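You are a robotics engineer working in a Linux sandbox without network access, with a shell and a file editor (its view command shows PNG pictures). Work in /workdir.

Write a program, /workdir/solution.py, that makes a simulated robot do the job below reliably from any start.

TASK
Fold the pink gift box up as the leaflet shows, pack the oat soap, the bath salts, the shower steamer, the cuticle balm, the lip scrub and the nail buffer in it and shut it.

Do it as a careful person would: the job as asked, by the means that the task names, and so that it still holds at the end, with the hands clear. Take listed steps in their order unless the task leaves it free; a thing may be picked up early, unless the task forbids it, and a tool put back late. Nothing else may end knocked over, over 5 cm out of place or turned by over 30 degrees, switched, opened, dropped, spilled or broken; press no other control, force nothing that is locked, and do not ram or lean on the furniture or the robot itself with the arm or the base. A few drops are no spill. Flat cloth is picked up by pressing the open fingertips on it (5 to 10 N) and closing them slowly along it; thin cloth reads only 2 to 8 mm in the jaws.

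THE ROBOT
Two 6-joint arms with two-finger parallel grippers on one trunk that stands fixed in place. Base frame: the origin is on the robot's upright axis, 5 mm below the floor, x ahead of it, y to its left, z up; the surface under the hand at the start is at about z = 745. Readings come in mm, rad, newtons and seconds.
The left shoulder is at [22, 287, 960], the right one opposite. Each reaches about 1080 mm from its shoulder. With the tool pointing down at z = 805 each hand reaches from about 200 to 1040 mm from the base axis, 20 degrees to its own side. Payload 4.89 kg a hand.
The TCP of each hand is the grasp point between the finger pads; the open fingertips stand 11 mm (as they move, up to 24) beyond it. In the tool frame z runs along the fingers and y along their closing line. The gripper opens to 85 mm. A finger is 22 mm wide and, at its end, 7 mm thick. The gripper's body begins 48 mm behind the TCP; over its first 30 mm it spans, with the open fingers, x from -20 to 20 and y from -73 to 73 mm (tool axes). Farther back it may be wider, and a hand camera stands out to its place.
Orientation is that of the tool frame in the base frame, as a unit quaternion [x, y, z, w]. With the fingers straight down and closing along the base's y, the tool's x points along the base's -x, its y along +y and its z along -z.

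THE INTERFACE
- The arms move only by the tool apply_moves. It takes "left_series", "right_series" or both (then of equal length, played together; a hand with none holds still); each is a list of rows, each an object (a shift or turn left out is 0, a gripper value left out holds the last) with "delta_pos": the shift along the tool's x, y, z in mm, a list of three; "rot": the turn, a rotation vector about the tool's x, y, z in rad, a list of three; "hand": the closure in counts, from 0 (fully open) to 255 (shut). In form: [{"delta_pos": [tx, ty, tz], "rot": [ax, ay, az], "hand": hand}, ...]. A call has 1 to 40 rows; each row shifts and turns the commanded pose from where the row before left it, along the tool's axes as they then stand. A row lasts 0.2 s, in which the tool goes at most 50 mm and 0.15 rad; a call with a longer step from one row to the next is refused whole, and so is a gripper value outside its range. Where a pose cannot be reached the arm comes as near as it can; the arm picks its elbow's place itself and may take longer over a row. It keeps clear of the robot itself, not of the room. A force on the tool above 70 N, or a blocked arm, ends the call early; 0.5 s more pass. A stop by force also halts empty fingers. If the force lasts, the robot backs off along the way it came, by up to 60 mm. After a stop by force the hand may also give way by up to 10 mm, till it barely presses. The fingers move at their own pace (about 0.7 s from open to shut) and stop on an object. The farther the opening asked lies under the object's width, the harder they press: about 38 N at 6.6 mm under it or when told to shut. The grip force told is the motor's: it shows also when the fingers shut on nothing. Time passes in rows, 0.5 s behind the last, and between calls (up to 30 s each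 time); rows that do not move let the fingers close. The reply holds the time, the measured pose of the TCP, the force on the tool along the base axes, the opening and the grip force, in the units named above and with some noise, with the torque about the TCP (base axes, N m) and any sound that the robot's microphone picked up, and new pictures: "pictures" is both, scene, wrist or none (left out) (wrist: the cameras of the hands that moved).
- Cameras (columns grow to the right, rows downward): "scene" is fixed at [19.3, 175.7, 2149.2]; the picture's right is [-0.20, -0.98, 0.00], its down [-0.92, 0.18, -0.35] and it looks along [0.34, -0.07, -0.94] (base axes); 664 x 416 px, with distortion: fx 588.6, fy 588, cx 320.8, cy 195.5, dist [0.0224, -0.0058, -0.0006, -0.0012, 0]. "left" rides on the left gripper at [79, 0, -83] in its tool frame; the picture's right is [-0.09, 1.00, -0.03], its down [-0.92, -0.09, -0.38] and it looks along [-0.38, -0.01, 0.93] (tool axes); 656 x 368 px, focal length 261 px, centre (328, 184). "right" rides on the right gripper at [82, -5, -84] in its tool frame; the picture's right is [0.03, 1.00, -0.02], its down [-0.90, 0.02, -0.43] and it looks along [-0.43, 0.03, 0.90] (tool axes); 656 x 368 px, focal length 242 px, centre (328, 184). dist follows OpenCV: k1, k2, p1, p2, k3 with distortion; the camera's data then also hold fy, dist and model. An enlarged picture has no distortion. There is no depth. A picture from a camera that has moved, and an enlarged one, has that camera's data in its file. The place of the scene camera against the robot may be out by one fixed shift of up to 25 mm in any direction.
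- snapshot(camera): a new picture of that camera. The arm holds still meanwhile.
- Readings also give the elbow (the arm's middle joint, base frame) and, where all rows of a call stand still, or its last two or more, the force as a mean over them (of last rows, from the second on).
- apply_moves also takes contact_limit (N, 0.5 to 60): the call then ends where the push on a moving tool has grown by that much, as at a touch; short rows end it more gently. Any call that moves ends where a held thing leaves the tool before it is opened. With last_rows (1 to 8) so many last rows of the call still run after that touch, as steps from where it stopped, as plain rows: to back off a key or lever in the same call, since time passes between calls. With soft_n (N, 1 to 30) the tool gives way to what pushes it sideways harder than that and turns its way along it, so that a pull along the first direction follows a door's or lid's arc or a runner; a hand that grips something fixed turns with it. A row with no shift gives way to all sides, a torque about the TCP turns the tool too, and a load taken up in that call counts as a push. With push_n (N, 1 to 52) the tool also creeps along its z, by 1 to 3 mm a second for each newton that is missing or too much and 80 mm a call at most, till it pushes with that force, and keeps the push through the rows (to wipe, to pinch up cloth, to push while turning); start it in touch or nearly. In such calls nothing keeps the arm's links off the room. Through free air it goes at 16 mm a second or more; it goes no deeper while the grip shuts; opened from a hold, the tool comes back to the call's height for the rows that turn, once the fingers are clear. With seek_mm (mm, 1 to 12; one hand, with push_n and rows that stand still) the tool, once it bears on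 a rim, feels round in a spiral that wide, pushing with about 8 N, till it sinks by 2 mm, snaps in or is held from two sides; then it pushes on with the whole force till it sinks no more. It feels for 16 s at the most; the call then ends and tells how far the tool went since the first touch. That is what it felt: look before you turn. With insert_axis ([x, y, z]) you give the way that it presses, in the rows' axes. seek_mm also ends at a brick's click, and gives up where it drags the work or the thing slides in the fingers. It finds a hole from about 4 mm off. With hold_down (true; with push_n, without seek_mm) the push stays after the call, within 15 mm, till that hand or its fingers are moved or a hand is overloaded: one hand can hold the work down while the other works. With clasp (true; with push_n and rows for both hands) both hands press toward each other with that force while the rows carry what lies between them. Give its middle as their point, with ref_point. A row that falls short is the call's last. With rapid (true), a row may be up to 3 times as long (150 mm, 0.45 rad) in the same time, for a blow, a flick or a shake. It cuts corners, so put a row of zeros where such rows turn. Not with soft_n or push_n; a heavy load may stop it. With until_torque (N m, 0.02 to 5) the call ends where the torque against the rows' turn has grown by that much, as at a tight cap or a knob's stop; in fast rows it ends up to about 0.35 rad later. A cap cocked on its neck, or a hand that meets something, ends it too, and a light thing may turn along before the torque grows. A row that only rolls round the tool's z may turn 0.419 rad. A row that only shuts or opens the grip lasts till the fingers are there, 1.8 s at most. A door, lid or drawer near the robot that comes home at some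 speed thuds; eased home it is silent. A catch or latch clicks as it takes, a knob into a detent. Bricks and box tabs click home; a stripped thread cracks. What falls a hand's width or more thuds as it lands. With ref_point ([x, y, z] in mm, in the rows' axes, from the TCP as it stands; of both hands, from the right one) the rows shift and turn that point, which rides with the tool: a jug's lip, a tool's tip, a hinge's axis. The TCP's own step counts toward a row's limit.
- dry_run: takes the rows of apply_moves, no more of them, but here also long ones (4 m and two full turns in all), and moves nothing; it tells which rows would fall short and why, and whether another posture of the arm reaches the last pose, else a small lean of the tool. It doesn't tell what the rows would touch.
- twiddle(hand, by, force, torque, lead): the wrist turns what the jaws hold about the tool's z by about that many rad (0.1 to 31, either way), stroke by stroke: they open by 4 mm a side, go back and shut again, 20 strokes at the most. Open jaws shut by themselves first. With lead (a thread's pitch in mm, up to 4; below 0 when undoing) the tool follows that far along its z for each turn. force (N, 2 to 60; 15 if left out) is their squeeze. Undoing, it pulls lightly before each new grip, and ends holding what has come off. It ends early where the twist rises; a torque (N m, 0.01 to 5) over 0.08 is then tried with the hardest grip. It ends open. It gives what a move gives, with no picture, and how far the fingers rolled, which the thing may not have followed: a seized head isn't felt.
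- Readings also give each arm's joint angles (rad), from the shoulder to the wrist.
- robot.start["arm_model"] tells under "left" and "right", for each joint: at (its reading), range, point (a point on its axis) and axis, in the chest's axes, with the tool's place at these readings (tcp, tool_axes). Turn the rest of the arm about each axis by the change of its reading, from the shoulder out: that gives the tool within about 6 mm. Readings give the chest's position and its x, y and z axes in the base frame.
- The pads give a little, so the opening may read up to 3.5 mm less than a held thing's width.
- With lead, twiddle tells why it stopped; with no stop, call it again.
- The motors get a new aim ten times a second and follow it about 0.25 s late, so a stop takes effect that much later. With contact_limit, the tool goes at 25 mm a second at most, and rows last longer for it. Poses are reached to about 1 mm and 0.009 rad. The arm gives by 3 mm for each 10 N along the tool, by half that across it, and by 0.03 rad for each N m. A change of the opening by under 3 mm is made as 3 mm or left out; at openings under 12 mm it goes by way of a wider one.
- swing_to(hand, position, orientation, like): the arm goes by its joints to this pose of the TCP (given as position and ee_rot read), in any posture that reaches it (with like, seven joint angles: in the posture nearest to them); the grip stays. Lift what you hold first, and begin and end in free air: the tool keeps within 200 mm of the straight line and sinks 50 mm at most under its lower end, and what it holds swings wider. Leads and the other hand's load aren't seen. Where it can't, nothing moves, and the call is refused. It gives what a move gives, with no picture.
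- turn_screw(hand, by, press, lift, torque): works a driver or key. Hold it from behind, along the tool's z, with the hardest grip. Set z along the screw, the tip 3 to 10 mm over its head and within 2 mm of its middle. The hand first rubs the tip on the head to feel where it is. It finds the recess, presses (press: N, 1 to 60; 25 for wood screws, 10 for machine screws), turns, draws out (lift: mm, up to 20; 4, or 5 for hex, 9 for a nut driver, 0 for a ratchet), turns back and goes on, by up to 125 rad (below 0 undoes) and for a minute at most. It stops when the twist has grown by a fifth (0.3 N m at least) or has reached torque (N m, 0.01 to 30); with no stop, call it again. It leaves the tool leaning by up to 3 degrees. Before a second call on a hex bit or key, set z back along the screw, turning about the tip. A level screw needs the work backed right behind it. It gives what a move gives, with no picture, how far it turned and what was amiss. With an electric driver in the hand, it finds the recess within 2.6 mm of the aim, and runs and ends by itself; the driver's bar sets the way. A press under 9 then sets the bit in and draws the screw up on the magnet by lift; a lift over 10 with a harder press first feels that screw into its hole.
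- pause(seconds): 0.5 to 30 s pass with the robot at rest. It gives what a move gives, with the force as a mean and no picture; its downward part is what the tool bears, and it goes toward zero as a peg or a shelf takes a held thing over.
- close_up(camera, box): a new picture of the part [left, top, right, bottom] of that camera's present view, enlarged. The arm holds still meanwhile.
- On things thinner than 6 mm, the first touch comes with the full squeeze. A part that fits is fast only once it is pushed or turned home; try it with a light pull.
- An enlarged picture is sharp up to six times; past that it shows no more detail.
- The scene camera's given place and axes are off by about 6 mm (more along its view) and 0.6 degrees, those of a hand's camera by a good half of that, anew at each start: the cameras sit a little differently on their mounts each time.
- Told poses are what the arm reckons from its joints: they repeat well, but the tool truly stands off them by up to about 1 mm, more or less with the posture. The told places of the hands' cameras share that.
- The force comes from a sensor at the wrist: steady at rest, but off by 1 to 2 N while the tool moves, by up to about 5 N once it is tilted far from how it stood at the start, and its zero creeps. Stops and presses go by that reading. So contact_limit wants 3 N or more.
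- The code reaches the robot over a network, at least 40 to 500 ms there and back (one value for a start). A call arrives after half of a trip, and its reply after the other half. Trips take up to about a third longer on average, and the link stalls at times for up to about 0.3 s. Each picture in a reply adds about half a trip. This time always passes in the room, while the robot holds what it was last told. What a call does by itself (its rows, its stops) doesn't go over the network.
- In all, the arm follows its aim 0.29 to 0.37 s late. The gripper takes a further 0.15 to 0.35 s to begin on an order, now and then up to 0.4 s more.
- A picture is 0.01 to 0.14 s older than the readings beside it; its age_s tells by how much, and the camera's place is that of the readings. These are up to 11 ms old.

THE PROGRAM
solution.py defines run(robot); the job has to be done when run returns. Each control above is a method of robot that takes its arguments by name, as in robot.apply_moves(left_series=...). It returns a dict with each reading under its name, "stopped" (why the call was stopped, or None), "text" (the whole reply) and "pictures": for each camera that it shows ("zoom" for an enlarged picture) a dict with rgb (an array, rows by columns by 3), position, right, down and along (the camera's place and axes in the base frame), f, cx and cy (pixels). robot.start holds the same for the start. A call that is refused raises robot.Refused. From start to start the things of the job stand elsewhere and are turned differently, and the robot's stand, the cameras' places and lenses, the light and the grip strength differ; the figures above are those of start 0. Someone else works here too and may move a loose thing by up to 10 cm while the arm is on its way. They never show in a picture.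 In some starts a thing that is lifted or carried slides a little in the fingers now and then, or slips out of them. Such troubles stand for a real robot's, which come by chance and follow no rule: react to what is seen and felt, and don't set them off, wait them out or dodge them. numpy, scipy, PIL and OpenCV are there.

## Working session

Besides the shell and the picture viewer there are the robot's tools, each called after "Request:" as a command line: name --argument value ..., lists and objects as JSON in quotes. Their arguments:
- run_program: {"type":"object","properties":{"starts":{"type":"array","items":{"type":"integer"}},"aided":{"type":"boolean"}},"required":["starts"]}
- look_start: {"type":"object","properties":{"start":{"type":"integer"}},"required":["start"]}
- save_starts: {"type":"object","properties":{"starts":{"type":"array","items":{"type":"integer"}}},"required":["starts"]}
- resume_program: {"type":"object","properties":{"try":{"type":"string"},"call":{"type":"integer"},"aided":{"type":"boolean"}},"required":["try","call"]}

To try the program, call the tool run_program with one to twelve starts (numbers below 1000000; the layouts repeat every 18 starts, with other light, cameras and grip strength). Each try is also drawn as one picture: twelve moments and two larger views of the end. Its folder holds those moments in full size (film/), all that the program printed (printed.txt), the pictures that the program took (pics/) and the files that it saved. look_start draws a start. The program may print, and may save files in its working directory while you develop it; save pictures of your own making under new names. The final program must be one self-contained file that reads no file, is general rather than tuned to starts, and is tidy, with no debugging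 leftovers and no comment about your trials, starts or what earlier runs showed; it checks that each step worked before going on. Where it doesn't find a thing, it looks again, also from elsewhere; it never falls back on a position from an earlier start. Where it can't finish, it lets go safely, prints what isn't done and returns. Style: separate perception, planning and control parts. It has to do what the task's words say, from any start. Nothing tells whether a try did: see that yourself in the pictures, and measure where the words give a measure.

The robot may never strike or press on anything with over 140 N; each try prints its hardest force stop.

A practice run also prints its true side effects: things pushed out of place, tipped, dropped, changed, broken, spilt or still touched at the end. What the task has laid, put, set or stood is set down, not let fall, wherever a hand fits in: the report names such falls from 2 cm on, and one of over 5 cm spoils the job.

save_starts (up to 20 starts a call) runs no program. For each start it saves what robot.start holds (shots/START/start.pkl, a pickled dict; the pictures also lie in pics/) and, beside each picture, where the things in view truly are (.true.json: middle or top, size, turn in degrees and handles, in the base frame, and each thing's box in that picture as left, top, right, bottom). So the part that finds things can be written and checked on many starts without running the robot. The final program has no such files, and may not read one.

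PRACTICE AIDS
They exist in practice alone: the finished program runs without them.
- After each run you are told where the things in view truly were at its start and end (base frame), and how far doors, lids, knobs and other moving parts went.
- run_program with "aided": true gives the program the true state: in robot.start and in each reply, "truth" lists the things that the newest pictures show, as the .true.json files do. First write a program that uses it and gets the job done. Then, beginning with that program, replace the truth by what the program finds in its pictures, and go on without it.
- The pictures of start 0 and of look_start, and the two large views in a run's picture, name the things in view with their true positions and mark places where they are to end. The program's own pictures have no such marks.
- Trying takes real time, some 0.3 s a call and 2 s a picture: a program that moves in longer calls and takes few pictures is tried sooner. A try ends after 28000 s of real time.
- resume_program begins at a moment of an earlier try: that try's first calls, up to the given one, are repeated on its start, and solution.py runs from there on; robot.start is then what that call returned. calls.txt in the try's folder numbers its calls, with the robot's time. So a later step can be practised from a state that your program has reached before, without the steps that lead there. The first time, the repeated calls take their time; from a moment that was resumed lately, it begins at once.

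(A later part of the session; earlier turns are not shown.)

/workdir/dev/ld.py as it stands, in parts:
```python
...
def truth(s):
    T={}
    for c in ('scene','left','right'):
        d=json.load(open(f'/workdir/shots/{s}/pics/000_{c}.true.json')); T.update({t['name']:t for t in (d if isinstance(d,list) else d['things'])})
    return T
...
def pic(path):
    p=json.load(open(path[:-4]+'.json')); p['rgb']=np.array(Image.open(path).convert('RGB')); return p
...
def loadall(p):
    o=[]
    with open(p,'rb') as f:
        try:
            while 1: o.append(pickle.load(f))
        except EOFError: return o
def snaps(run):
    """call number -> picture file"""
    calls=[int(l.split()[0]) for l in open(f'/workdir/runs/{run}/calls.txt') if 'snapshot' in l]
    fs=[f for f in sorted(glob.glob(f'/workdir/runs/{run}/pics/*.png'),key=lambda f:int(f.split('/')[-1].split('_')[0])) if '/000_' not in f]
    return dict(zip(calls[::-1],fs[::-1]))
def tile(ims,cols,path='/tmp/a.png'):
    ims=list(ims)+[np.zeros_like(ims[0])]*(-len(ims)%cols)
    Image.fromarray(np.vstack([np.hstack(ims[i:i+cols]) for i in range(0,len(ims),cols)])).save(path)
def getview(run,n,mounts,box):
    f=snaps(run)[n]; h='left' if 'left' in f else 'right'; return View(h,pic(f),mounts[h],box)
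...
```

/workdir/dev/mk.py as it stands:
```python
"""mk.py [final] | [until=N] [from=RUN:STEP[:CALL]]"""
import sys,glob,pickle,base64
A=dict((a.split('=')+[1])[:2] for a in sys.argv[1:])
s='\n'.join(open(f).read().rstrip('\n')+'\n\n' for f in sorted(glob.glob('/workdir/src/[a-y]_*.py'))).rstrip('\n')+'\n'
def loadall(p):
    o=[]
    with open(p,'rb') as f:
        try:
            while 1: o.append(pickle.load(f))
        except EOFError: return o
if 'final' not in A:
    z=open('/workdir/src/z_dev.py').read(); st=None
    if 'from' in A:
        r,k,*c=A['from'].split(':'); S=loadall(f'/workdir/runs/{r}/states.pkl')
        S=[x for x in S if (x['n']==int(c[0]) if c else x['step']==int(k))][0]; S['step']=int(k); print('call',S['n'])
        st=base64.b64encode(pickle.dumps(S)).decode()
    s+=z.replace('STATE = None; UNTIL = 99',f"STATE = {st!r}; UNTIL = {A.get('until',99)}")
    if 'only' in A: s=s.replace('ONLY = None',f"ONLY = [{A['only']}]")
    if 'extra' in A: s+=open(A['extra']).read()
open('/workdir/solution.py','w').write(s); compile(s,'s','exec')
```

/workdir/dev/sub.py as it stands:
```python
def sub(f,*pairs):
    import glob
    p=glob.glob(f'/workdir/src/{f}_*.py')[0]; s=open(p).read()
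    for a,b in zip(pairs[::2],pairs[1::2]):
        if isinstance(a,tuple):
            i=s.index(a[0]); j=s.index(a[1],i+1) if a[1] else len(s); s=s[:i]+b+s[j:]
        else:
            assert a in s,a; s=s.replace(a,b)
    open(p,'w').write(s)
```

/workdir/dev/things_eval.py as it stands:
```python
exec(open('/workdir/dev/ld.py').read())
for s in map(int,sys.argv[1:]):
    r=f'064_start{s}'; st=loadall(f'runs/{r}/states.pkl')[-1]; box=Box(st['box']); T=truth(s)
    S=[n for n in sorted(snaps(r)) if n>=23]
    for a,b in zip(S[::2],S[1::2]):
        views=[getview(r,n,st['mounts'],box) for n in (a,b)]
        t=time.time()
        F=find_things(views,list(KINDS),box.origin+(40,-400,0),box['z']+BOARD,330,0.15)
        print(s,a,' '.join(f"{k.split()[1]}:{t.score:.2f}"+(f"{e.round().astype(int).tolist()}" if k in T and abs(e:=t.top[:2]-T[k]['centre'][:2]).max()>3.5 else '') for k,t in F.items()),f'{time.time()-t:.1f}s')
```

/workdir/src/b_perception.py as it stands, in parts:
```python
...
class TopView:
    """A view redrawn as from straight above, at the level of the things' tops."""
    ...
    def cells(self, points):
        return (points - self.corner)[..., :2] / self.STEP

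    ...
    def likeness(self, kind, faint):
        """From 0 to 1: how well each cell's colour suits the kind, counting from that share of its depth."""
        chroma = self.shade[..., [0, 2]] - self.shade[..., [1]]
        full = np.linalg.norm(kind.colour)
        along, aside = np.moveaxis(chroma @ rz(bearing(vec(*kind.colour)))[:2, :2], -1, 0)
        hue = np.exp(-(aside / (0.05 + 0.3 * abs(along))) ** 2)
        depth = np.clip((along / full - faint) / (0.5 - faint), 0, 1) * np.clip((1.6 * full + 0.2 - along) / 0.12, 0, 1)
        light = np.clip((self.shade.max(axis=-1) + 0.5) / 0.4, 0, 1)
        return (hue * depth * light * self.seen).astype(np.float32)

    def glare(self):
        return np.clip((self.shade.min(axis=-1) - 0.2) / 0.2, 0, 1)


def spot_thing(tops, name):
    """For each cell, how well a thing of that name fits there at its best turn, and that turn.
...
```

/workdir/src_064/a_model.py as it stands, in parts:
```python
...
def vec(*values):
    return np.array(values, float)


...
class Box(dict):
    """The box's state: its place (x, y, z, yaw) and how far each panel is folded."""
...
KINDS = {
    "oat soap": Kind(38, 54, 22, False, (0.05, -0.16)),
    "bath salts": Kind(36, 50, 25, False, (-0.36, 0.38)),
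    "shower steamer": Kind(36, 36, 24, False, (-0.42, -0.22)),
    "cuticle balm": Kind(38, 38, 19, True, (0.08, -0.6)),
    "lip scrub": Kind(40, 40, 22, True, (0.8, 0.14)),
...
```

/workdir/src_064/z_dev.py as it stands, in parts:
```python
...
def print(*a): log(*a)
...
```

View /tmp/a.png

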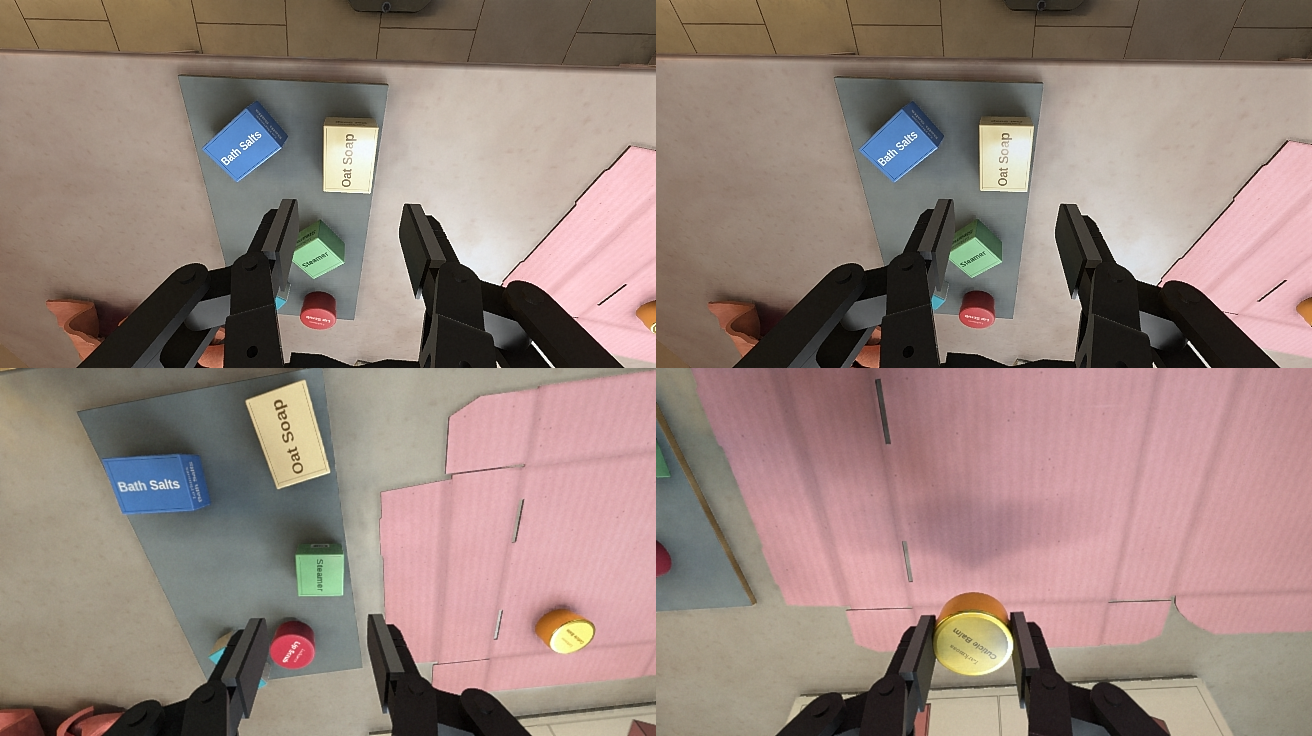

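```bash
cd /workdir && cat > /tmp/t.py <<'E'
exec(open('/workdir/dev/ld.py').read())
np.set_printoptions(precision=2)
r='066_start108'; st=loadall(f'runs/{r}/states.pkl')[-1]; box=Box(st['box']); T=truth(108)
for n in (23,25,27,29,51):
    v=getview(r,n,st['mounts'],box); p=vec(367,-134,772)
    top=TopView(v,p,772,65); c=top.cells(p).astype(int)
    sh=np.median(top.shade[c[1]-8:c[1]+8,c[0]-8:c[0]+8].reshape(-1,3),axis=0)
    print(n,v.table,sh[[0,2]]-sh[1],sh, top.likeness(KINDS['oat soap'],0)[c[1]-8:c[1]+8,c[0]-8:c[0]+8].mean(), spot_thing([top],'oat soap')[0].max())
E
python3 /tmp/t.py
```

```text
23 [186.38 174.12 160.44] [-0.01 -0.17] [0.25 0.26 0.09] 0.7154021 0.5131967
25 [193.49 179.53 166.95] [0. 0.] [-3.22 -3.22 -3.22] 0.0 0.00027338363
27 [167.31 154.38 143.95] [-0.04 -0.15] [0.38 0.42 0.27] 0.45727623 0.31572774
29 [189.71 176.32 165.19] [-0.04 -0.14] [0.31 0.35 0.21] 0.41139334 0.30206773
51 [188.   173.11 162.16] [-0.09 -0.03] [0.29 0.37 0.34] 0.034874815 0.18354003
```

```bash
cd /workdir && cat > /tmp/e.py <<'E'
exec(open('dev/sub.py').read())
sub('b',"(0.05 + 0.3 * abs(along))","(0.09 + 0.24 * abs(along))",
"np.clip((self.shade.min(axis=-1) - 0.2) / 0.2, 0, 1)","np.clip((self.shade.min(axis=-1) - 0.12) / 0.15, 0, 1)")
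E
python3 /tmp/e.py; python3 /tmp/t.py
(python3 dev/things_eval.py 100 101 104 105 106 > /tmp/o1 & python3 dev/things_eval.py 107 108 109 111 112 > /tmp/o2; wait); cat /tmp/o1 /tmp/o2 | sed 's/ [0-9.]*s$//; s/:0\./:/g' | sed -E 's/ [a-z]+:[4-9][0-9]( |$)/\1/g; s/ [a-z]+:[4-9][0-9]( |$)/\1/g' | awk 'NF>2' | tr '\n' ';'
```

```text
23 [186.38 174.12 160.44] [-0.01 -0.17] [0.25 0.26 0.09] 0.8192041 0.6000134
25 [193.49 179.53 166.95] [0. 0.] [-3.22 -3.22 -3.22] 0.0 0.0002759744
27 [167.31 154.38 143.95] [-0.04 -0.15] [0.38 0.42 0.27] 0.6461308 0.4671305
29 [189.71 176.32 165.19] [-0.04 -0.14] [0.31 0.35 0.21] 0.6182167 0.4500431
51 [188.   173.11 162.16] [-0.09 -0.03] [0.29 0.37 0.34] 0.08796967 0.36248386
100 23 steamer:49 buffer:33;100 27 salts:60 soap:18[17, 5];100 35 balm:50 buffer:28 scrub:26;101 23 scrub:47 salts:38;101 27 soap:48 salts:38;104 23 buffer:62;104 27 buffer:61;105 23 balm:48 scrub:38 buffer:32;105 27 salts:51 scrub:39 soap:29[8, 5];106 23 scrub:49 salts:27[24, -4] soap:20[16, 0];106 27 scrub:38 salts:20[59, 92] soap:17[157, -313];106 35 soap:43 buffer:31 scrub:20[49, -273];107 23 soap:50 balm:25;107 27 salts:24[19, -1];107 31 buffer:60 balm:34;107 35 salts:16[21, -4];108 23 scrub:56;108 31 soap:47 buffer:39 scrub:36;108 35 scrub:53 salts:27[15, 10] soap:16[8, 0];108 43 soap:34 buffer:31;109 23 salts:62;109 27 steamer:61;111 23 scrub:66;111 31 soap:53;111 35 balm:70;112 23 salts:40[21, -60] soap:21[-18, 62];112 27 salts:34;112 31 salts:34 scrub:30 soap:16;112 35 balm:45[4, 1] salts:38 buffer:28[4, -2];
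```

```bash
cd /workdir && python3 dev/mk.py only=0,7
```

```text
(no output)
```

Request:
run_program --starts '[100,104,105,106,107,109,111,112]' --aided true

```text
start 100: the program ran to its end; ended at 237 s after 126 calls; force stops 0; side effects: none; picture: runs/067_start100/film.png
truly, at the start (base frame, mm): pink gift box middle [707.0, 205.0, 748.0], turned -8.0 degrees; oat soap middle [740.0, -108.0, 765.0], turned 16.0 degrees; pink gift box inside top [708.0, 207.0, 749.0], turned -8.0 degrees; bath salts middle [755.0, -177.0, 766.0], turned -102.0 degrees; shower steamer middle [828.0, -150.0, 765.0], turned -88.0 degrees; cuticle balm middle [812.0, -98.0, 763.0], turned -102.0 degrees; lip scrub middle [919.0, -70.0, 764.0], turned 43.0 degrees; nail buffer middle [892.0, -165.0, 764.0], turned -146.0 degrees; pink gift box left back ear middle [602.0, 335.0, 748.0], turned to 0.0 degrees (shut 90.0, open 0.0); pink gift box left side middle [586.0, 222.0, 748.0], turned to -0.0 degrees (shut 90.0, open 0.0); pink gift box back wall middle [723.0, 320.0, 748.0], turned to -0.0 degrees (shut 90.0, open 0.0); pink gift box left lid wing middle [626.0, 450.0, 748.0], turned to 0.0 degrees (shut 90.0, open 0.0); pink gift box left front ear middle [571.0, 106.0, 748.0], turned to -0.0 degrees (shut 90.0, open 0.0); pink gift box lid middle [737.0, 431.0, 748.0], turned to 0.0 degrees (shut 90.0, open 0.0); pink gift box front wall middle [692.0, 91.0, 748.0], turned to -0.0 degrees (shut 90.0, open 0.0); pink gift box inner wall middle [685.0, 35.0, 748.0], turned to -0.0 degrees (shut 90.0, open 0.0)
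truly, at the end (base frame, mm): pink gift box middle [708.0, 206.0, 748.0], turned -8.0 degrees; oat soap middle [710.0, 177.0, 761.0], turned 82.0 degrees; pink gift box inside top [708.0, 207.0, 749.0], turned -8.0 degrees; bath salts middle [650.0, 184.0, 763.0], turned -97.0 degrees; shower steamer middle [769.0, 228.0, 762.0], turned -97.0 degrees; cuticle balm middle [762.0, 170.0, 759.0], turned -69.0 degrees; lip scrub middle [657.0, 242.0, 760.0], turned 34.0 degrees; nail buffer middle [718.0, 235.0, 760.0], turned -97.0 degrees; pink gift box left lid wing middle [626.0, 450.0, 748.0], turned to 0.0 degrees (shut 90.0, open 0.0)
truly, parts that move: pink gift box left back ear turns from 90 (shut) to 0 (open) degrees: 0 at the start, 0 to 0 on the way, 0 at the end; pink gift box left side turns from 90 (shut) to 0 (open) degrees: -0 at the start, -0 to 0.1 on the way, 0.1 at the end; pink gift box back wall turns from 90 (shut) to 0 (open) degrees: -0 at the start, -0 to -0 on the way, 0 at the end; pink gift box left lid wing turns from 90 (shut) to 0 (open) degrees: 0 at the start, 0 to 0 on the way, 0 at the end; pink gift box left front ear turns from 90 (shut) to 0 (open) degrees: -0 at the start, -0 to -0 on the way, 0 at the end; pink gift box lid turns from 90 (shut) to 0 (open) degrees: 0 at the start, 0 to 0 on the way, 0 at the end; pink gift box front wall turns from 90 (shut) to 0 (open) degrees: -0 at the start, -0 to -0 on the way, 0 at the end; pink gift box inner wall turns from 90 (shut) to 0 (open) degrees: -0 at the start, -0 to -0 on the way, -0 at the end
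[]

start 104: the program ran to its end; ended at 238 s after 126 calls; force stops 0; side effects: none; picture: runs/067_start104/film.png
truly, at the start (base frame, mm): pink gift box middle [383.0, 185.0, 742.0], turned -12.0 degrees; oat soap middle [314.0, -64.0, 758.0], turned 99.0 degrees; pink gift box inside top [383.0, 186.0, 743.0], turned -12.0 degrees; bath salts middle [296.0, -124.0, 759.0], turned -55.0 degrees; shower steamer middle [500.0, -114.0, 758.0], turned -29.0 degrees; cuticle balm middle [377.0, -142.0, 756.0], turned -129.0 degrees; lip scrub middle [394.0, -73.0, 757.0], turned 99.0 degrees; nail buffer middle [461.0, -168.0, 758.0], turned -67.0 degrees; gift box leaflet middle [721.0, 200.0, 874.0], turned -82.0 degrees; coral towel middle [621.0, -360.0, 763.0], its own corners [[579.0, -247.0, 747.0], [542.0, -356.0, 747.0], [523.0, -475.0, 748.0], [611.0, -266.0, 784.0]], 29% lying open; pink gift box right back ear middle [526.0, 271.0, 742.0], turned to 0.0 degrees (shut 90.0, open 0.0); pink gift box right lid wing middle [543.0, 387.0, 742.0], turned to 0.0 degrees (shut 90.0, open 0.0); pink gift box right side middle [502.0, 159.0, 742.0], turned to 0.0 degrees (shut 90.0, open 0.0); pink gift box back wall middle [408.0, 298.0, 742.0], turned to -0.0 degrees (shut 90.0, open 0.0); pink gift box lid middle [432.0, 407.0, 742.0], turned to 0.0 degrees (shut 90.0, open 0.0); pink gift box right front ear middle [477.0, 45.0, 742.0], turned to -0.0 degrees (shut 90.0, open 0.0)
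truly, at the end (base frame, mm): pink gift box middle [383.0, 185.0, 742.0], turned -12.0 degrees; oat soap middle [327.0, 168.0, 754.0], turned 78.0 degrees; pink gift box inside top [383.0, 186.0, 743.0], turned -12.0 degrees; bath salts middle [383.0, 156.0, 756.0], turned -102.0 degrees; shower steamer middle [337.0, 225.0, 755.0], turned -12.0 degrees; cuticle balm middle [434.0, 145.0, 752.0], turned -129.0 degrees; lip scrub middle [446.0, 202.0, 753.0], turned 97.0 degrees; nail buffer middle [390.0, 214.0, 754.0], turned -102.0 degrees; coral towel middle [621.0, -360.0, 763.0], its own corners [[579.0, -247.0, 747.0], [542.0, -356.0, 747.0], [523.0, -475.0, 748.0], [611.0, -266.0, 784.0]], 29% lying open; gift board middle [394.0, -122.0, 744.0], turned -103.0 degrees; pink gift box lid flap middle [455.0, 513.0, 742.0], turned to 0.0 degrees (shut 90.0, open 0.0); pink gift box lid middle [432.0, 407.0, 742.0], turned to -0.0 degrees (shut 90.0, open 0.0); pink gift box right lid wing middle [543.0, 387.0, 742.0], turned to 0.0 degrees (shut 90.0, open 0.0)
truly, parts that move: pink gift box right back ear turns from 90 (shut) to 0 (open) degrees: 0 at the start, 0 to 0 on the way, 0 at the end; pink gift box right lid wing turns from 90 (shut) to 0 (open) degrees: 0 at the start, 0 to 0 on the way, 0 at the end; pink gift box right side turns from 90 (shut) to 0 (open) degrees: 0 at the start, 0 to 0 on the way, 0 at the end; pink gift box back wall turns from 90 (shut) to 0 (open) degrees: -0 at the start, -0 to -0 on the way, 0 at the end; pink gift box lid turns from 90 (shut) to 0 (open) degrees: 0 at the start, 0 to 0 on the way, -0 at the end; pink gift box right front ear turns from 90 (shut) to 0 (open) degrees: -0 at the start, -0 to -0 on the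 way, 0 at the end; pink gift box lid flap turns from 90 (shut) to 0 (open) degrees: 0 at the start, 0 to 0 on the way, 0 at the end; pink gift box front wall turns from 90 (shut) to 0 (open) degrees: -0 at the start, -0 to -0 on the way, 0 at the end
[]

start 105: the program ran to its end; ended at 246 s after 126 calls; force stops 0; side effects: none; picture: runs/067_start105/film.png
truly, at the start (base frame, mm): pink gift box middle [415.0, 150.0, 747.0], turned 15.0 degrees; oat soap middle [365.0, -131.0, 763.0], turned 30.0 degrees; pink gift box inside top [415.0, 151.0, 748.0], turned 15.0 degrees; bath salts middle [387.0, -204.0, 766.0], turned 146.0 degrees; shower steamer middle [450.0, -133.0, 764.0], turned 176.0 degrees; cuticle balm middle [464.0, -191.0, 762.0], turned -80.0 degrees; lip scrub middle [532.0, -134.0, 764.0], turned 115.0 degrees; nail buffer middle [561.0, -228.0, 763.0], turned 122.0 degrees; gift box leaflet middle [776.0, 62.0, 879.0], turned -101.0 degrees; pink gift box right front ear middle [563.0, 70.0, 747.0], turned to -0.0 degrees (shut 90.0, open 0.0); pink gift box right side middle [533.0, 182.0, 747.0], turned to 0.0 degrees (shut 90.0, open 0.0); pink gift box right back ear middle [502.0, 293.0, 747.0], turned to 0.0 degrees (shut 90.0, open 0.0); pink gift box front wall middle [446.0, 38.0, 747.0], turned to -0.0 degrees (shut 90.0, open 0.0); pink gift box wall top middle [453.0, 11.0, 747.0], turned to -0.0 degrees (shut 90.0, open 0.0); pink gift box inner wall middle [461.0, -16.0, 747.0], turned to -0.0 degrees (shut 90.0, open 0.0); coral towel middle [667.0, -417.0, 768.0], its own corners [[619.0, -307.0, 752.0], [587.0, -417.0, 753.0], [575.0, -537.0, 754.0], [652.0, -324.0, 789.0]], 29% lying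 open
truly, at the end (base frame, mm): pink gift box middle [415.0, 150.0, 747.0], turned 15.0 degrees; oat soap middle [431.0, 126.0, 759.0], turned 105.0 degrees; pink gift box inside top [415.0, 151.0, 748.0], turned 15.0 degrees; bath salts middle [371.0, 109.0, 762.0], turned 105.0 degrees; shower steamer middle [356.0, 165.0, 760.0], turned -165.0 degrees; cuticle balm middle [479.0, 138.0, 759.0], turned -127.0 degrees; lip scrub middle [463.0, 194.0, 760.0], turned 116.0 degrees; nail buffer middle [412.0, 179.0, 759.0], turned 105.0 degrees; gift board middle [463.0, -174.0, 749.0], turned -93.0 degrees; coral towel middle [667.0, -417.0, 768.0], its own corners [[619.0, -307.0, 752.0], [587.0, -417.0, 753.0], [575.0, -537.0, 754.0], [652.0, -324.0, 789.0]], 29% lying open; pink gift box right lid wing middle [463.0, 403.0, 748.0], turned to -0.0 degrees (shut 90.0, open 0.0)
truly, parts that move: pink gift box right front ear turns from 90 (shut) to 0 (open) degrees: -0 at the start, -0 to -0 on the way, 0 at the end; pink gift box right side turns from 90 (shut) to 0 (open) degrees: 0 at the start, 0 to 0 on the way, 0 at the end; pink gift box right back ear turns from 90 (shut) to 0 (open) degrees: 0 at the start, 0 to 0 on the way, 0 at the end; pink gift box front wall turns from 90 (shut) to 0 (open) degrees: -0 at the start, -0 to -0 on the way, 0 at the end; pink gift box wall top turns from 90 (shut) to 0 (open) degrees: -0 at the start, -0 to -0 on the way, -0 at the end; pink gift box inner wall turns from 90 (shut) to 0 (open) degrees: -0 at the start, -0 to -0 on the way, -0 at the end; pink gift box right lid wing turns from 90 (shut) to 0 (open) degrees: 0 at the start, 0 to 0 on the way, -0 at the end; pink gift box back wall turns from 90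 (shut) to 0 (open) degrees: -0 at the start, -0 to -0 on the way, 0 at the end
[]

start 106: the program ran to its end; ended at 247 s after 126 calls; force stops 0; side effects: none; picture: runs/067_start106/film.png
truly, at the start (base frame, mm): pink gift box middle [502.0, 180.0, 748.0], turned 8.0 degrees; oat soap middle [427.0, -70.0, 764.0], turned 178.0 degrees; pink gift box inside top [501.0, 181.0, 749.0], turned 8.0 degrees; bath salts middle [422.0, -151.0, 765.0], turned -98.0 degrees; shower steamer middle [503.0, -94.0, 765.0], turned -151.0 degrees; cuticle balm middle [505.0, -161.0, 763.0], turned 67.0 degrees; lip scrub middle [595.0, -70.0, 765.0], turned 154.0 degrees; nail buffer middle [581.0, -181.0, 764.0], turned 97.0 degrees; pink gift box right side middle [622.0, 198.0, 748.0], turned to 0.0 degrees (shut 90.0, open 0.0); pink gift box right back ear middle [605.0, 311.0, 748.0], turned to 0.0 degrees (shut 90.0, open 0.0); pink gift box right front ear middle [639.0, 82.0, 748.0], turned to -0.0 degrees (shut 90.0, open 0.0); pink gift box back wall middle [485.0, 294.0, 748.0], turned to -0.0 degrees (shut 90.0, open 0.0); coral towel middle [694.0, -369.0, 769.0], its own corners [[664.0, -253.0, 753.0], [616.0, -357.0, 754.0], [585.0, -474.0, 755.0], [694.0, -275.0, 790.0]], 29% lying open; gift box leaflet middle [844.0, 54.0, 880.0], turned -95.0 degrees; pink gift box right lid wing middle [579.0, 425.0, 748.0], turned to 0.0 degrees (shut 90.0, open 0.0); pink gift box front wall middle [519.0, 65.0, 748.0], turned to -0.0 degrees (shut 90.0, open 0.0)
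truly, at the end (base frame, mm): pink gift box middle [502.0, 180.0, 748.0], turned 8.0 degrees; oat soap middle [456.0, 145.0, 760.0], turned 98.0 degrees; pink gift box inside top [501.0, 181.0, 749.0], turned 8.0 degrees; bath salts middle [588.0, 164.0, 761.0], turned -83.0 degrees; shower steamer middle [443.0, 202.0, 761.0], turned -172.0 degrees; cuticle balm middle [506.0, 153.0, 759.0], turned 67.0 degrees; lip scrub middle [487.0, 209.0, 761.0], turned 146.0 degrees; nail buffer middle [545.0, 216.0, 760.0], turned 98.0 degrees; gift board middle [501.0, -124.0, 750.0], turned -94.0 degrees; coral towel middle [694.0, -369.0, 769.0], its own corners [[664.0, -253.0, 753.0], [616.0, -357.0, 754.0], [585.0, -474.0, 755.0], [694.0, -275.0, 790.0]], 29% lying open; pink gift box lid flap middle [452.0, 512.0, 748.0], turned to 0.0 degrees (shut 90.0, open 0.0); pink gift box lid middle [468.0, 405.0, 748.0], turned to -0.0 degrees (shut 90.0, open 0.0); pink gift box right lid wing middle [579.0, 425.0, 748.0], turned to 0.0 degrees (shut 90.0, open 0.0)
truly, parts that move: pink gift box right side turns from 90 (shut) to 0 (open) degrees: 0 at the start, 0 to 0 on the way, 0 at the end; pink gift box right back ear turns from 90 (shut) to 0 (open) degrees: 0 at the start, 0 to 0 on the way, 0 at the end; pink gift box right front ear turns from 90 (shut) to 0 (open) degrees: -0 at the start, -0 to -0 on the way, 0 at the end; pink gift box back wall turns from 90 (shut) to 0 (open) degrees: -0 at the start, -0 to -0 on the way, 0 at the end; pink gift box right lid wing turns from 90 (shut) to 0 (open) degrees: 0 at the start, 0 to 0 on the way, 0 at the end; pink gift box front wall turns from 90 (shut) to 0 (open) degrees: -0 at the start, -0 to -0 on the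 way, 0 at the end; pink gift box lid flap turns from 90 (shut) to 0 (open) degrees: 0 at the start, 0 to 0 on the way, 0 at the end; pink gift box lid turns from 90 (shut) to 0 (open) degrees: -0 at the start, -0 to -0 on the way, -0 at the end
[]

start 107: the program ran to its end; ended at 364 s after 172 calls; force stops 0; side effects: none; picture: runs/067_start107/film.png
truly, at the start (base frame, mm): pink gift box middle [417.0, 233.0, 743.0], turned 14.0 degrees; oat soap middle [382.0, -219.0, 758.0], turned 150.0 degrees; pink gift box inside top [417.0, 234.0, 744.0], turned 14.0 degrees; bath salts middle [448.0, -249.0, 760.0], turned 81.0 degrees; shower steamer middle [380.0, -147.0, 761.0], turned 177.0 degrees; cuticle balm middle [467.0, -158.0, 757.0], turned 18.0 degrees; lip scrub middle [386.0, -27.0, 758.0], turned 63.0 degrees; nail buffer middle [480.0, -57.0, 758.0], turned -176.0 degrees; gift box leaflet middle [752.0, 126.0, 875.0], turned -100.0 degrees; pink gift box right front ear middle [563.0, 148.0, 743.0], turned to -0.0 degrees (shut 90.0, open 0.0); coral towel middle [629.0, -348.0, 764.0], its own corners [[593.0, -233.0, 748.0], [550.0, -339.0, 749.0], [526.0, -457.0, 750.0], [624.0, -253.0, 785.0]], 29% lying open; pink gift box right side middle [536.0, 262.0, 743.0], turned to 0.0 degrees (shut 90.0, open 0.0); pink gift box front wall middle [445.0, 121.0, 743.0], turned to -0.0 degrees (shut 90.0, open 0.0); pink gift box wall top middle [451.0, 93.0, 743.0], turned to -0.0 degrees (shut 90.0, open 0.0); pink gift box inner wall middle [458.0, 66.0, 743.0], turned to -0.0 degrees (shut 90.0, open 0.0); pink gift box right back ear middle [509.0, 373.0, 743.0], turned to 0.0 degrees (shut 90.0, open 0.0)
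truly, at the end (base frame, mm): pink gift box middle [417.0, 233.0, 743.0], turned 14.0 degrees; oat soap middle [376.0, 194.0, 754.0], turned 103.0 degrees; pink gift box inside top [417.0, 234.0, 744.0], turned 14.0 degrees; bath salts middle [432.0, 208.0, 757.0], turned 103.0 degrees; shower steamer middle [423.0, 266.0, 757.0], turned -167.0 degrees; cuticle balm middle [482.0, 220.0, 753.0], turned 17.0 degrees; lip scrub middle [469.0, 276.0, 755.0], turned 61.0 degrees; nail buffer middle [370.0, 252.0, 755.0], turned 103.0 degrees; gift board middle [420.0, -143.0, 745.0], turned -5.0 degrees; coral towel middle [629.0, -348.0, 764.0], its own corners [[593.0, -233.0, 748.0], [550.0, -339.0, 749.0], [526.0, -457.0, 750.0], [624.0, -253.0, 785.0]], 29% lying open; pink gift box right lid wing middle [473.0, 485.0, 743.0], turned to 0.0 degrees (shut 90.0, open 0.0); pink gift box right back ear middle [509.0, 373.0, 743.0], turned to 0.0 degrees (shut 90.0, open 0.0)
truly, parts that move: pink gift box right front ear turns from 90 (shut) to 0 (open) degrees: -0 at the start, -0 to -0 on the way, 0 at the end; pink gift box right side turns from 90 (shut) to 0 (open) degrees: 0 at the start, 0 to 0 on the way, 0 at the end; pink gift box front wall turns from 90 (shut) to 0 (open) degrees: -0 at the start, -0 to -0 on the way, 0 at the end; pink gift box wall top turns from 90 (shut) to 0 (open) degrees: -0 at the start, -0 to -0 on the way, -0 at the end; pink gift box inner wall turns from 90 (shut) to 0 (open) degrees: -0 at the start, -0 to -0 on the way, -0 at the end; pink gift box right back ear turns from 90 (shut) to 0 (open) degrees: 0 at the start, 0 to 0 on the way, 0 at the end; pink gift box right lid wing turns from 90 (shut) to 0 (open) degrees: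 0 at the start, 0 to 0 on the way, 0 at the end; pink gift box lid turns from 90 (shut) to 0 (open) degrees: -0 at the start, -0 to -0 on the way, -0 at the end
['81@175 setback with the bath salts: the thing slipped out\n', '146@306 setback with the nail buffer: the grip was amiss\n']

start 109: the program ran to its end; ended at 245 s after 126 calls; force stops 0; side effects: none; picture: runs/067_start109/film.png
truly, at the start (base frame, mm): pink gift box middle [692.0, 199.0, 736.0], turned -7.0 degrees; oat soap middle [623.0, -135.0, 751.0], turned 80.0 degrees; pink gift box inside top [692.0, 200.0, 737.0], turned -7.0 degrees; bath salts middle [647.0, -204.0, 754.0], turned -177.0 degrees; shower steamer middle [705.0, -84.0, 752.0], turned -160.0 degrees; cuticle balm middle [739.0, -185.0, 750.0], turned 61.0 degrees; lip scrub middle [792.0, -96.0, 751.0], turned -150.0 degrees; nail buffer middle [813.0, -146.0, 751.0], turned 98.0 degrees; pink gift box back wall middle [707.0, 313.0, 736.0], turned to -0.0 degrees (shut 90.0, open 0.0); pink gift box left side middle [571.0, 214.0, 736.0], turned to 0.0 degrees (shut 90.0, open 0.0); pink gift box front wall middle [677.0, 84.0, 736.0], turned to -0.0 degrees (shut 90.0, open 0.0); pink gift box right side middle [813.0, 183.0, 736.0], turned to 0.0 degrees (shut 90.0, open 0.0); pink gift box wall top middle [674.0, 56.0, 736.0], turned to -0.0 degrees (shut 90.0, open 0.0); pink gift box left back ear middle [586.0, 328.0, 736.0], turned to 0.0 degrees (shut 90.0, open 0.0); pink gift box right back ear middle [828.0, 297.0, 736.0], turned to 0.0 degrees (shut 90.0, open 0.0); pink gift box left front ear middle [557.0, 99.0, 736.0], turned to -0.0 degrees (shut 90.0, open 0.0)
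truly, at the end (base frame, mm): pink gift box middle [692.0, 199.0, 736.0], turned -7.0 degrees; oat soap middle [685.0, 171.0, 747.0], turned 83.0 degrees; pink gift box inside top [692.0, 200.0, 737.0], turned -7.0 degrees; bath salts middle [743.0, 164.0, 750.0], turned -97.0 degrees; shower steamer middle [758.0, 221.0, 748.0], turned 173.0 degrees; cuticle balm middle [629.0, 178.0, 747.0], turned 57.0 degrees; lip scrub middle [713.0, 226.0, 747.0], turned -109.0 degrees; nail buffer middle [656.0, 233.0, 747.0], turned 83.0 degrees; pink gift box left lid wing middle [610.0, 443.0, 736.0], turned to 0.0 degrees (shut 90.0, open 0.0)
truly, parts that move: pink gift box back wall turns from 90 (shut) to 0 (open) degrees: -0 at the start, -0 to -0 on the way, 0 at the end; pink gift box left side turns from 90 (shut) to 0 (open) degrees: 0 at the start, 0 to 0 on the way, 0 at the end; pink gift box front wall turns from 90 (shut) to 0 (open) degrees: -0 at the start, -0 to -0 on the way, 0 at the end; pink gift box right side turns from 90 (shut) to 0 (open) degrees: 0 at the start, 0 to 0 on the way, 0 at the end; pink gift box wall top turns from 90 (shut) to 0 (open) degrees: -0 at the start, -0 to -0 on the way, -0 at the end; pink gift box left back ear turns from 90 (shut) to 0 (open) degrees: 0 at the start, 0 to 0 on the way, 0 at the end; pink gift box right back ear turns from 90 (shut) to 0 (open) degrees: 0 at the start, 0 to 0 on the way, 0 at the end; pink gift box left front ear turns from 90 (shut) to 0 (open) degrees: -0 at the start, -0 to -0 on the way, 0 at the end
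[]

start 111: the program ran to its end; ended at 235 s after 126 calls; force stops 0; side effects: none; picture: runs/067_start111/film.png
truly, at the start (base frame, mm): pink gift box middle [603.0, 241.0, 743.0], turned 18.0 degrees; oat soap middle [463.0, -218.0, 759.0], turned 126.0 degrees; pink gift box inside top [602.0, 242.0, 744.0], turned 18.0 degrees; bath salts middle [535.0, -243.0, 761.0], turned 15.0 degrees; shower steamer middle [510.0, -69.0, 759.0], turned -5.0 degrees; cuticle balm middle [500.0, -130.0, 757.0], turned -11.0 degrees; lip scrub middle [578.0, -150.0, 760.0], turned 147.0 degrees; nail buffer middle [575.0, -78.0, 758.0], turned 133.0 degrees; pink gift box front wall middle [638.0, 131.0, 743.0], turned to -0.0 degrees (shut 90.0, open 0.0); pink gift box wall top middle [647.0, 104.0, 743.0], turned to -0.0 degrees (shut 90.0, open 0.0); pink gift box left side middle [487.0, 203.0, 743.0], turned to 0.0 degrees (shut 90.0, open 0.0); pink gift box right side middle [719.0, 278.0, 743.0], turned to 0.0 degrees (shut 90.0, open 0.0); pink gift box inner wall middle [656.0, 77.0, 743.0], turned to -0.0 degrees (shut 90.0, open 0.0); pink gift box left front ear middle [523.0, 92.0, 743.0], turned to -0.0 degrees (shut 90.0, open 0.0); pink gift box right front ear middle [755.0, 167.0, 743.0], turned to -0.0 degrees (shut 90.0, open 0.0); coral towel middle [746.0, -319.0, 764.0], its own corners [[715.0, -203.0, 748.0], [667.0, -307.0, 749.0], [638.0, -424.0, 750.0], [745.0, -224.0, 785.0]], 29% lying open
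truly, at the end (base frame, mm): pink gift box middle [603.0, 241.0, 743.0], turned 18.0 degrees; oat soap middle [659.0, 230.0, 755.0], turned 108.0 degrees; pink gift box inside top [602.0, 242.0, 744.0], turned 18.0 degrees; bath salts middle [559.0, 197.0, 757.0], turned -71.0 degrees; shower steamer middle [606.0, 273.0, 756.0], turned 19.0 degrees; cuticle balm middle [609.0, 213.0, 753.0], turned -50.0 degrees; lip scrub middle [645.0, 287.0, 756.0], turned 111.0 degrees; nail buffer middle [555.0, 255.0, 754.0], turned 109.0 degrees; gift board middle [520.0, -150.0, 745.0], turned -17.0 degrees; pink gift box lid middle [533.0, 457.0, 743.0], turned to -0.0 degrees (shut 90.0, open 0.0); pink gift box lid flap middle [499.0, 560.0, 743.0], turned to 0.0 degrees (shut 90.0, open 0.0); pink gift box left lid wing middle [424.0, 426.0, 743.0], turned to 0.0 degrees (shut 90.0, open 0.0)
truly, parts that move: pink gift box front wall turns from 90 (shut) to 0 (open) degrees: -0 at the start, -0 to -0 on the way, 0 at the end; pink gift box wall top turns from 90 (shut) to 0 (open) degrees: -0 at the start, -0 to -0 on the way, -0 at the end; pink gift box left side turns from 90 (shut) to 0 (open) degrees: 0 at the start, 0 to 0 on the way, 0 at the end; pink gift box right side turns from 90 (shut) to 0 (open) degrees: 0 at the start, 0 to 0 on the way, 0 at the end; pink gift box inner wall turns from 90 (shut) to 0 (open) degrees: -0 at the start, -0 to -0 on the way, -0 at the end; pink gift box left front ear turns from 90 (shut) to 0 (open) degrees: -0 at the start, -0 to -0 on the way, 0 at the end; pink gift box right front ear turns from 90 (shut) to 0 (open) degrees: -0 at the start, -0 to -0 on the way, 0 at the end; pink gift box lid turns from 90 (shut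) to 0 (open) degrees: 0 at the start, 0 to 0 on the way, -0 at the end
[]

start 112: the program ran to its end; ended at 237 s after 126 calls; force stops 0; side effects: none; picture: runs/067_start112/film.png
truly, at the start (base frame, mm): pink gift box middle [460.0, 163.0, 739.0], turned 20.0 degrees; oat soap middle [542.0, -216.0, 755.0], turned -49.0 degrees; pink gift box inside top [460.0, 165.0, 740.0], turned 20.0 degrees; bath salts middle [522.0, -155.0, 757.0], turned -39.0 degrees; shower steamer middle [463.0, -196.0, 756.0], turned 122.0 degrees; cuticle balm middle [366.0, -223.0, 753.0], turned -153.0 degrees; lip scrub middle [439.0, -144.0, 754.0], turned -137.0 degrees; nail buffer middle [366.0, -156.0, 755.0], turned 58.0 degrees; gift box leaflet middle [741.0, 109.0, 871.0], turned -84.0 degrees; pink gift box right front ear middle [614.0, 95.0, 739.0], turned to -0.0 degrees (shut 90.0, open 0.0); pink gift box right side middle [575.0, 205.0, 739.0], turned to 0.0 degrees (shut 90.0, open 0.0); pink gift box front wall middle [499.0, 54.0, 739.0], turned to -0.0 degrees (shut 90.0, open 0.0); pink gift box wall top middle [509.0, 28.0, 739.0], turned to -0.0 degrees (shut 90.0, open 0.0); pink gift box inner wall middle [518.0, 2.0, 739.0], turned to -0.0 degrees (shut 90.0, open 0.0); pink gift box right back ear middle [536.0, 313.0, 739.0], turned to 0.0 degrees (shut 90.0, open 0.0); coral towel middle [645.0, -418.0, 760.0], its own corners [[604.0, -305.0, 744.0], [566.0, -413.0, 744.0], [547.0, -532.0, 745.0], [636.0, -324.0, 781.0]], 29% lying open
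truly, at the end (base frame, mm): pink gift box middle [460.0, 164.0, 739.0], turned 20.0 degrees; oat soap middle [422.0, 119.0, 751.0], turned -70.0 degrees; pink gift box inside top [460.0, 165.0, 740.0], turned 20.0 degrees; bath salts middle [477.0, 139.0, 753.0], turned -70.0 degrees; shower steamer middle [399.0, 173.0, 752.0], turned 110.0 degrees; cuticle balm middle [525.0, 157.0, 749.0], turned -153.0 degrees; lip scrub middle [442.0, 189.0, 751.0], turned -71.0 degrees; nail buffer middle [497.0, 208.0, 751.0], turned 110.0 degrees; gift board middle [461.0, -186.0, 741.0], turned 101.0 degrees; coral towel middle [645.0, -418.0, 760.0], its own corners [[604.0, -305.0, 744.0], [566.0, -413.0, 744.0], [547.0, -532.0, 745.0], [636.0, -324.0, 781.0]], 29% lying open; pink gift box right lid wing middle [488.0, 420.0, 739.0], turned to 0.0 degrees (shut 90.0, open 0.0)
truly, parts that move: pink gift box right front ear turns from 90 (shut) to 0 (open) degrees: -0 at the start, -0 to -0 on the way, 0 at the end; pink gift box right side turns from 90 (shut) to 0 (open) degrees: 0 at the start, 0 to 0 on the way, 0 at the end; pink gift box front wall turns from 90 (shut) to 0 (open) degrees: -0 at the start, -0 to -0 on the way, 0 at the end; pink gift box wall top turns from 90 (shut) to 0 (open) degrees: -0 at the start, -0 to -0 on the way, -0 at the end; pink gift box inner wall turns from 90 (shut) to 0 (open) degrees: -0 at the start, -0 to -0 on the way, -0 at the end; pink gift box right back ear turns from 90 (shut) to 0 (open) degrees: 0 at the start, 0 to 0 on the way, 0 at the end; pink gift box right lid wing turns from 90 (shut) to 0 (open) degrees: 0 at the start, 0 to 0 on the way, 0 at the end; pink gift box back wall turns from 90 (shut) to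 0 (open) degrees: -0 at the start, -0 to -0 on the way, 0 at the end
[]
```

```bash
cd /workdir && grep -c . runs/067_start106/log.txt; grep -A4 "things salts:[^ ]*$" runs/067_start106/log.txt | cut -c1-170; grep -E "STOP|TXT" runs/067_*/log.txt | cut -c10-230; sed -n '/^7[0-9]@/,/^9[2-9]@/p;/^13[7-9]@/,/^16[0-9]@/p' runs/067_start107/log.txt | cut -c1-150; awk '$1>=31 && $1<=46' runs/067_start106/trace.txt | cut -c1-140; awk '($1>=74 && $1<=81)||($1>=139&&$1<=146)' runs/067_start107/trace.txt | sed 's/ O .* g/ g/'
```

```text
33
63@128   things salts:0.75[-1,0]
66@134   touch right 0.1
71@143   confirm 75 0.86 ['err[-0.5,-0.8,-0.5]']
74@149   touch right -0.6
79@157   things steamer:0.53[-1,0]
start107/log.txt:77@168   STOP stopped in row 3 (right hand): the held thing left the tool; the commanded pose is now the measured one
71@156   things salts:0.64[1,0]
74@163   touch right -0.9
77@168   STOP stopped in row 3 (right hand): the held thing left the tool; the commanded pose is now the measured one
80@173   confirm 84 0.91 ['err[0.7,-0.6,-0.7]']
81@175 setback with the bath salts: the thing slipped out
85@184 look 219 0.98 at[418,232,13] err[0.8,-0.9,-0.5]
90@196   things salts:0.73[0,1] soap:0.67[1,1] steamer:0.64[0,1] buffer:0.56[2,-1]
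92@201   things salts:0.63[0,1]
32 r [ 580.  -180.7  793.4] off [ 0.3  0.1 -0.4] F [-0.4  0.2  0.1] O [-0.2  0.3 -0.3] g 41.1
33 r [ 580.  -180.7  757.4] off [ 0.3  0.3 -0.4] F [-0.1 -0.3  0.5] O [-0.4  0.   0. ] g 41.1
34 r [ 580.  -180.7  741.4] off [ 0.2  0.4 10.1] F [-0.4 -0.4  0.9] O [-0.3  0.   0.1] g 41.1
35 r [ 580.  -180.7  758.5] off [ 0.3  0.2 -0.1] F [-0.6  0.  -0.7] O [-0.3  0.2 -0.1] g 41.1
36 r [ 580.  -180.7  758.5] off [ 0.3  0.2 -0.1] F [-0.8  0.1 -0.4] O [ 0.1 -0.4 -0.4] g 26.0
37 r [ 580.  -180.7  803.5] off [-0.1  0.5  0. ] F [-0.6  0.3 -1.2] O [-0.7 -0.2 -0.5] g 26.0
40 r [538.7 215.3 789.8] off [-0.1  0.1 -0.2] F [-0.3 -0.6 -0.3] O [-0.4  0.   0.1] g 26.0
41 r [538.7 215.3 759.8] off [ 0.   0.3 -0.1] F [-0.6 -0.4  0.1] O [-0.6 -0.1  0.2] g 26.0
42 r [538.7 215.3 745.8] off [0.1 0.4 8.6] F [-1.2  0.   1. ] O [-0.5  0.1  0.1] g 26.0
43 r [544.6 216.1 755.4] off [-0.  -0.  -0.2] F [-1.2 -0.5 -1.2] O [-0.4  0.   0.3] g 26.0
44 r [544.6 216.1 755.4] off [-0.  -0.  -0.2] F [-1.1 -0.4 -0.6] O [-0.9  0.   0.3] g 35.6
45 r [544.6 216.1 824.8] off [ 0.1  0.2 -0.1] F [-1.  -0.2 -0.4] O [-0.5 -0.1  0.3] g 36.1
74 r [ 448.5 -248.6  735.2] off [ 0.6 -0.2  9.1] F [ 0.6 -0.8  1. ] g 51.1
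75 r [ 448.5 -248.6  751.3] off [ 0.6 -0.4  0.4] F [ 0.5 -0.9 -0.3] g 51.1
76 r [ 448.5 -248.6  751.3] off [ 0.5 -0.4  0.4] F [ 0.5 -1.  -0.1] g 34.0
78 r [ 448.5 -248.6  796.3] off [ 0.1 -0.   0. ] F [-0.2 -0.3 -0.1] g 0.0
81 r [427.1 206.8 783.9] off [-0.5 -0.8 -0.1] F [-0.3 -0.3  0.5] g 0.0
141 r [480.3 -60.3 788.8] off [-0.3 -0.1 -0.5] F [ 1.  -0.8  0.2] g 38.3
142 r [480.3 -60.3 752.8] off [-0.4  0.   0.1] F [ 1.3 -0.3  1.1] g 38.3
143 r [480.3 -60.3 736.8] off [-0.3  0.2  9.8] F [ 0.6 -0.7  0.5] g 38.3
144 r [480.3 -60.3 753.6] off [-0.4 -0.1 -0.1] F [ 1.1 -0.4 -0.1] g 38.3
145 r [480.3 -60.3 753.6] off [-0.4 -0.1 -0.2] F [ 0.8 -0.2 -0.2] g 0.0
146 r [480.3 -60.3 753.6] off [-0.4 -0.1 -0.2] F [ 0.8 -0.3 -0.2] g 40.0
```

```bash
cd /workdir && awk -F@ '$1>=138 && $1<=165' runs/067_start107/log.txt | cut -c1-150;  awk '($1>=157&&$1<=162)' runs/067_start107/trace.txt | sed 's/ O .* g/ g/'; awk '($1>=64&&$1<=77)' runs/067_start106/trace.txt | sed 's/ O .* g/ g/'; cat > /tmp/t.py <<'E'
exec(open('/workdir/dev/ld.py').read())
S=snaps('067_start106'); S2=snaps('067_start107'); print(list(S2)[:8])
tile([pic(S[n])['rgb'] for n in (63,71)]+[pic(S2[n])['rgb'] for n in (140,sorted(S2)[-2])],2)
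E
python3 /tmp/t.py
```

```text
140@294   things buffer:0.57[0,-3]
143@301   touch right -0.2
146@306 setback with the nail buffer: the grip was amiss
150@315 look 220 0.97 at[418,232,13] err[1.0,-1.0,-0.6]
155@327   things buffer:0.54[0,1]
157@332   things buffer:0.58[0,0]
160@339   touch right -0.2
165@347   confirm 88 0.81 ['err[0.8,-1.1,-0.7]']
158 r [ 396.8 -100.3  788.9] off [-1.  -0.3 -1.3] F [-0.6  0.   0.1] g 40.0
159 r [ 396.8 -100.3  752.9] off [-0.9 -0.6 -0.8] F [-1.2 -0.3  0.1] g 40.0
160 r [ 396.8 -100.3  736.9] off [-0.8 -0.4  9.8] F [-0.7  0.   0.4] g 38.0
161 r [ 396.8 -100.3  753.7] off [-0.7 -0.6 -0.8] F [-0.8 -0.1  0. ] g 38.0
162 r [ 396.8 -100.3  753.7] off [-0.7 -0.6 -0.7] F [-1.  -0.1  0. ] g 22.3
64 r [ 421.  -150.7  792.2] off [ 0.8  0.1 -0.3] F [-0.6 -0.4  0.2] g 50.8
65 r [ 421.  -150.7  756.2] off [ 0.8  0.  -0.3] F [0.1 0.  0.7] g 50.8
66 r [ 421.  -150.7  740.2] off [ 0.6  0.  10.1] F [-1.5  0.4  2.2] g 48.4
67 r [ 421.  -150.7  757.3] off [ 0.6 -0.2 -0.4] F [-0.4  0.5 -0.3] g 49.3
68 r [ 421.  -150.7  757.3] off [ 0.6 -0.2 -0.1] F [-0.9 -0.4 -0.3] g 33.2
69 r [ 421.  -150.7  802.3] off [ 0.  -0.3 -0.4] F [-0.1 -0.4 -0.5] g 33.2
72 r [551.9 158.6 788.9] off [-0.8  0.4 -0.4] F [-0.4 -0.4  0.7] g 33.2
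73 r [551.9 158.6 758.9] off [-0.5  0.5 -0.5] F [-0.5 -0.4  0.3] g 33.2
74 r [551.9 158.6 744.9] off [-0.6  0.6  8.4] F [-0.6  0.2  0.9] g 33.2
75 r [557.9 159.4 754.3] off [-0.1  0.1  0.2] F [-0.1  0.2 -0.5] g 33.2
76 r [557.9 159.4 754.3] off [-0.2  0.2  0.3] F [0.  0.6 0. ] g 43.6
77 r [557.9 159.4 823.9] off [-0.4 -0.   0.1] F [-0.6 -0.3 -0.5] g 43.6
[165, 157, 155, 153, 150, 140, 132, 124]
```

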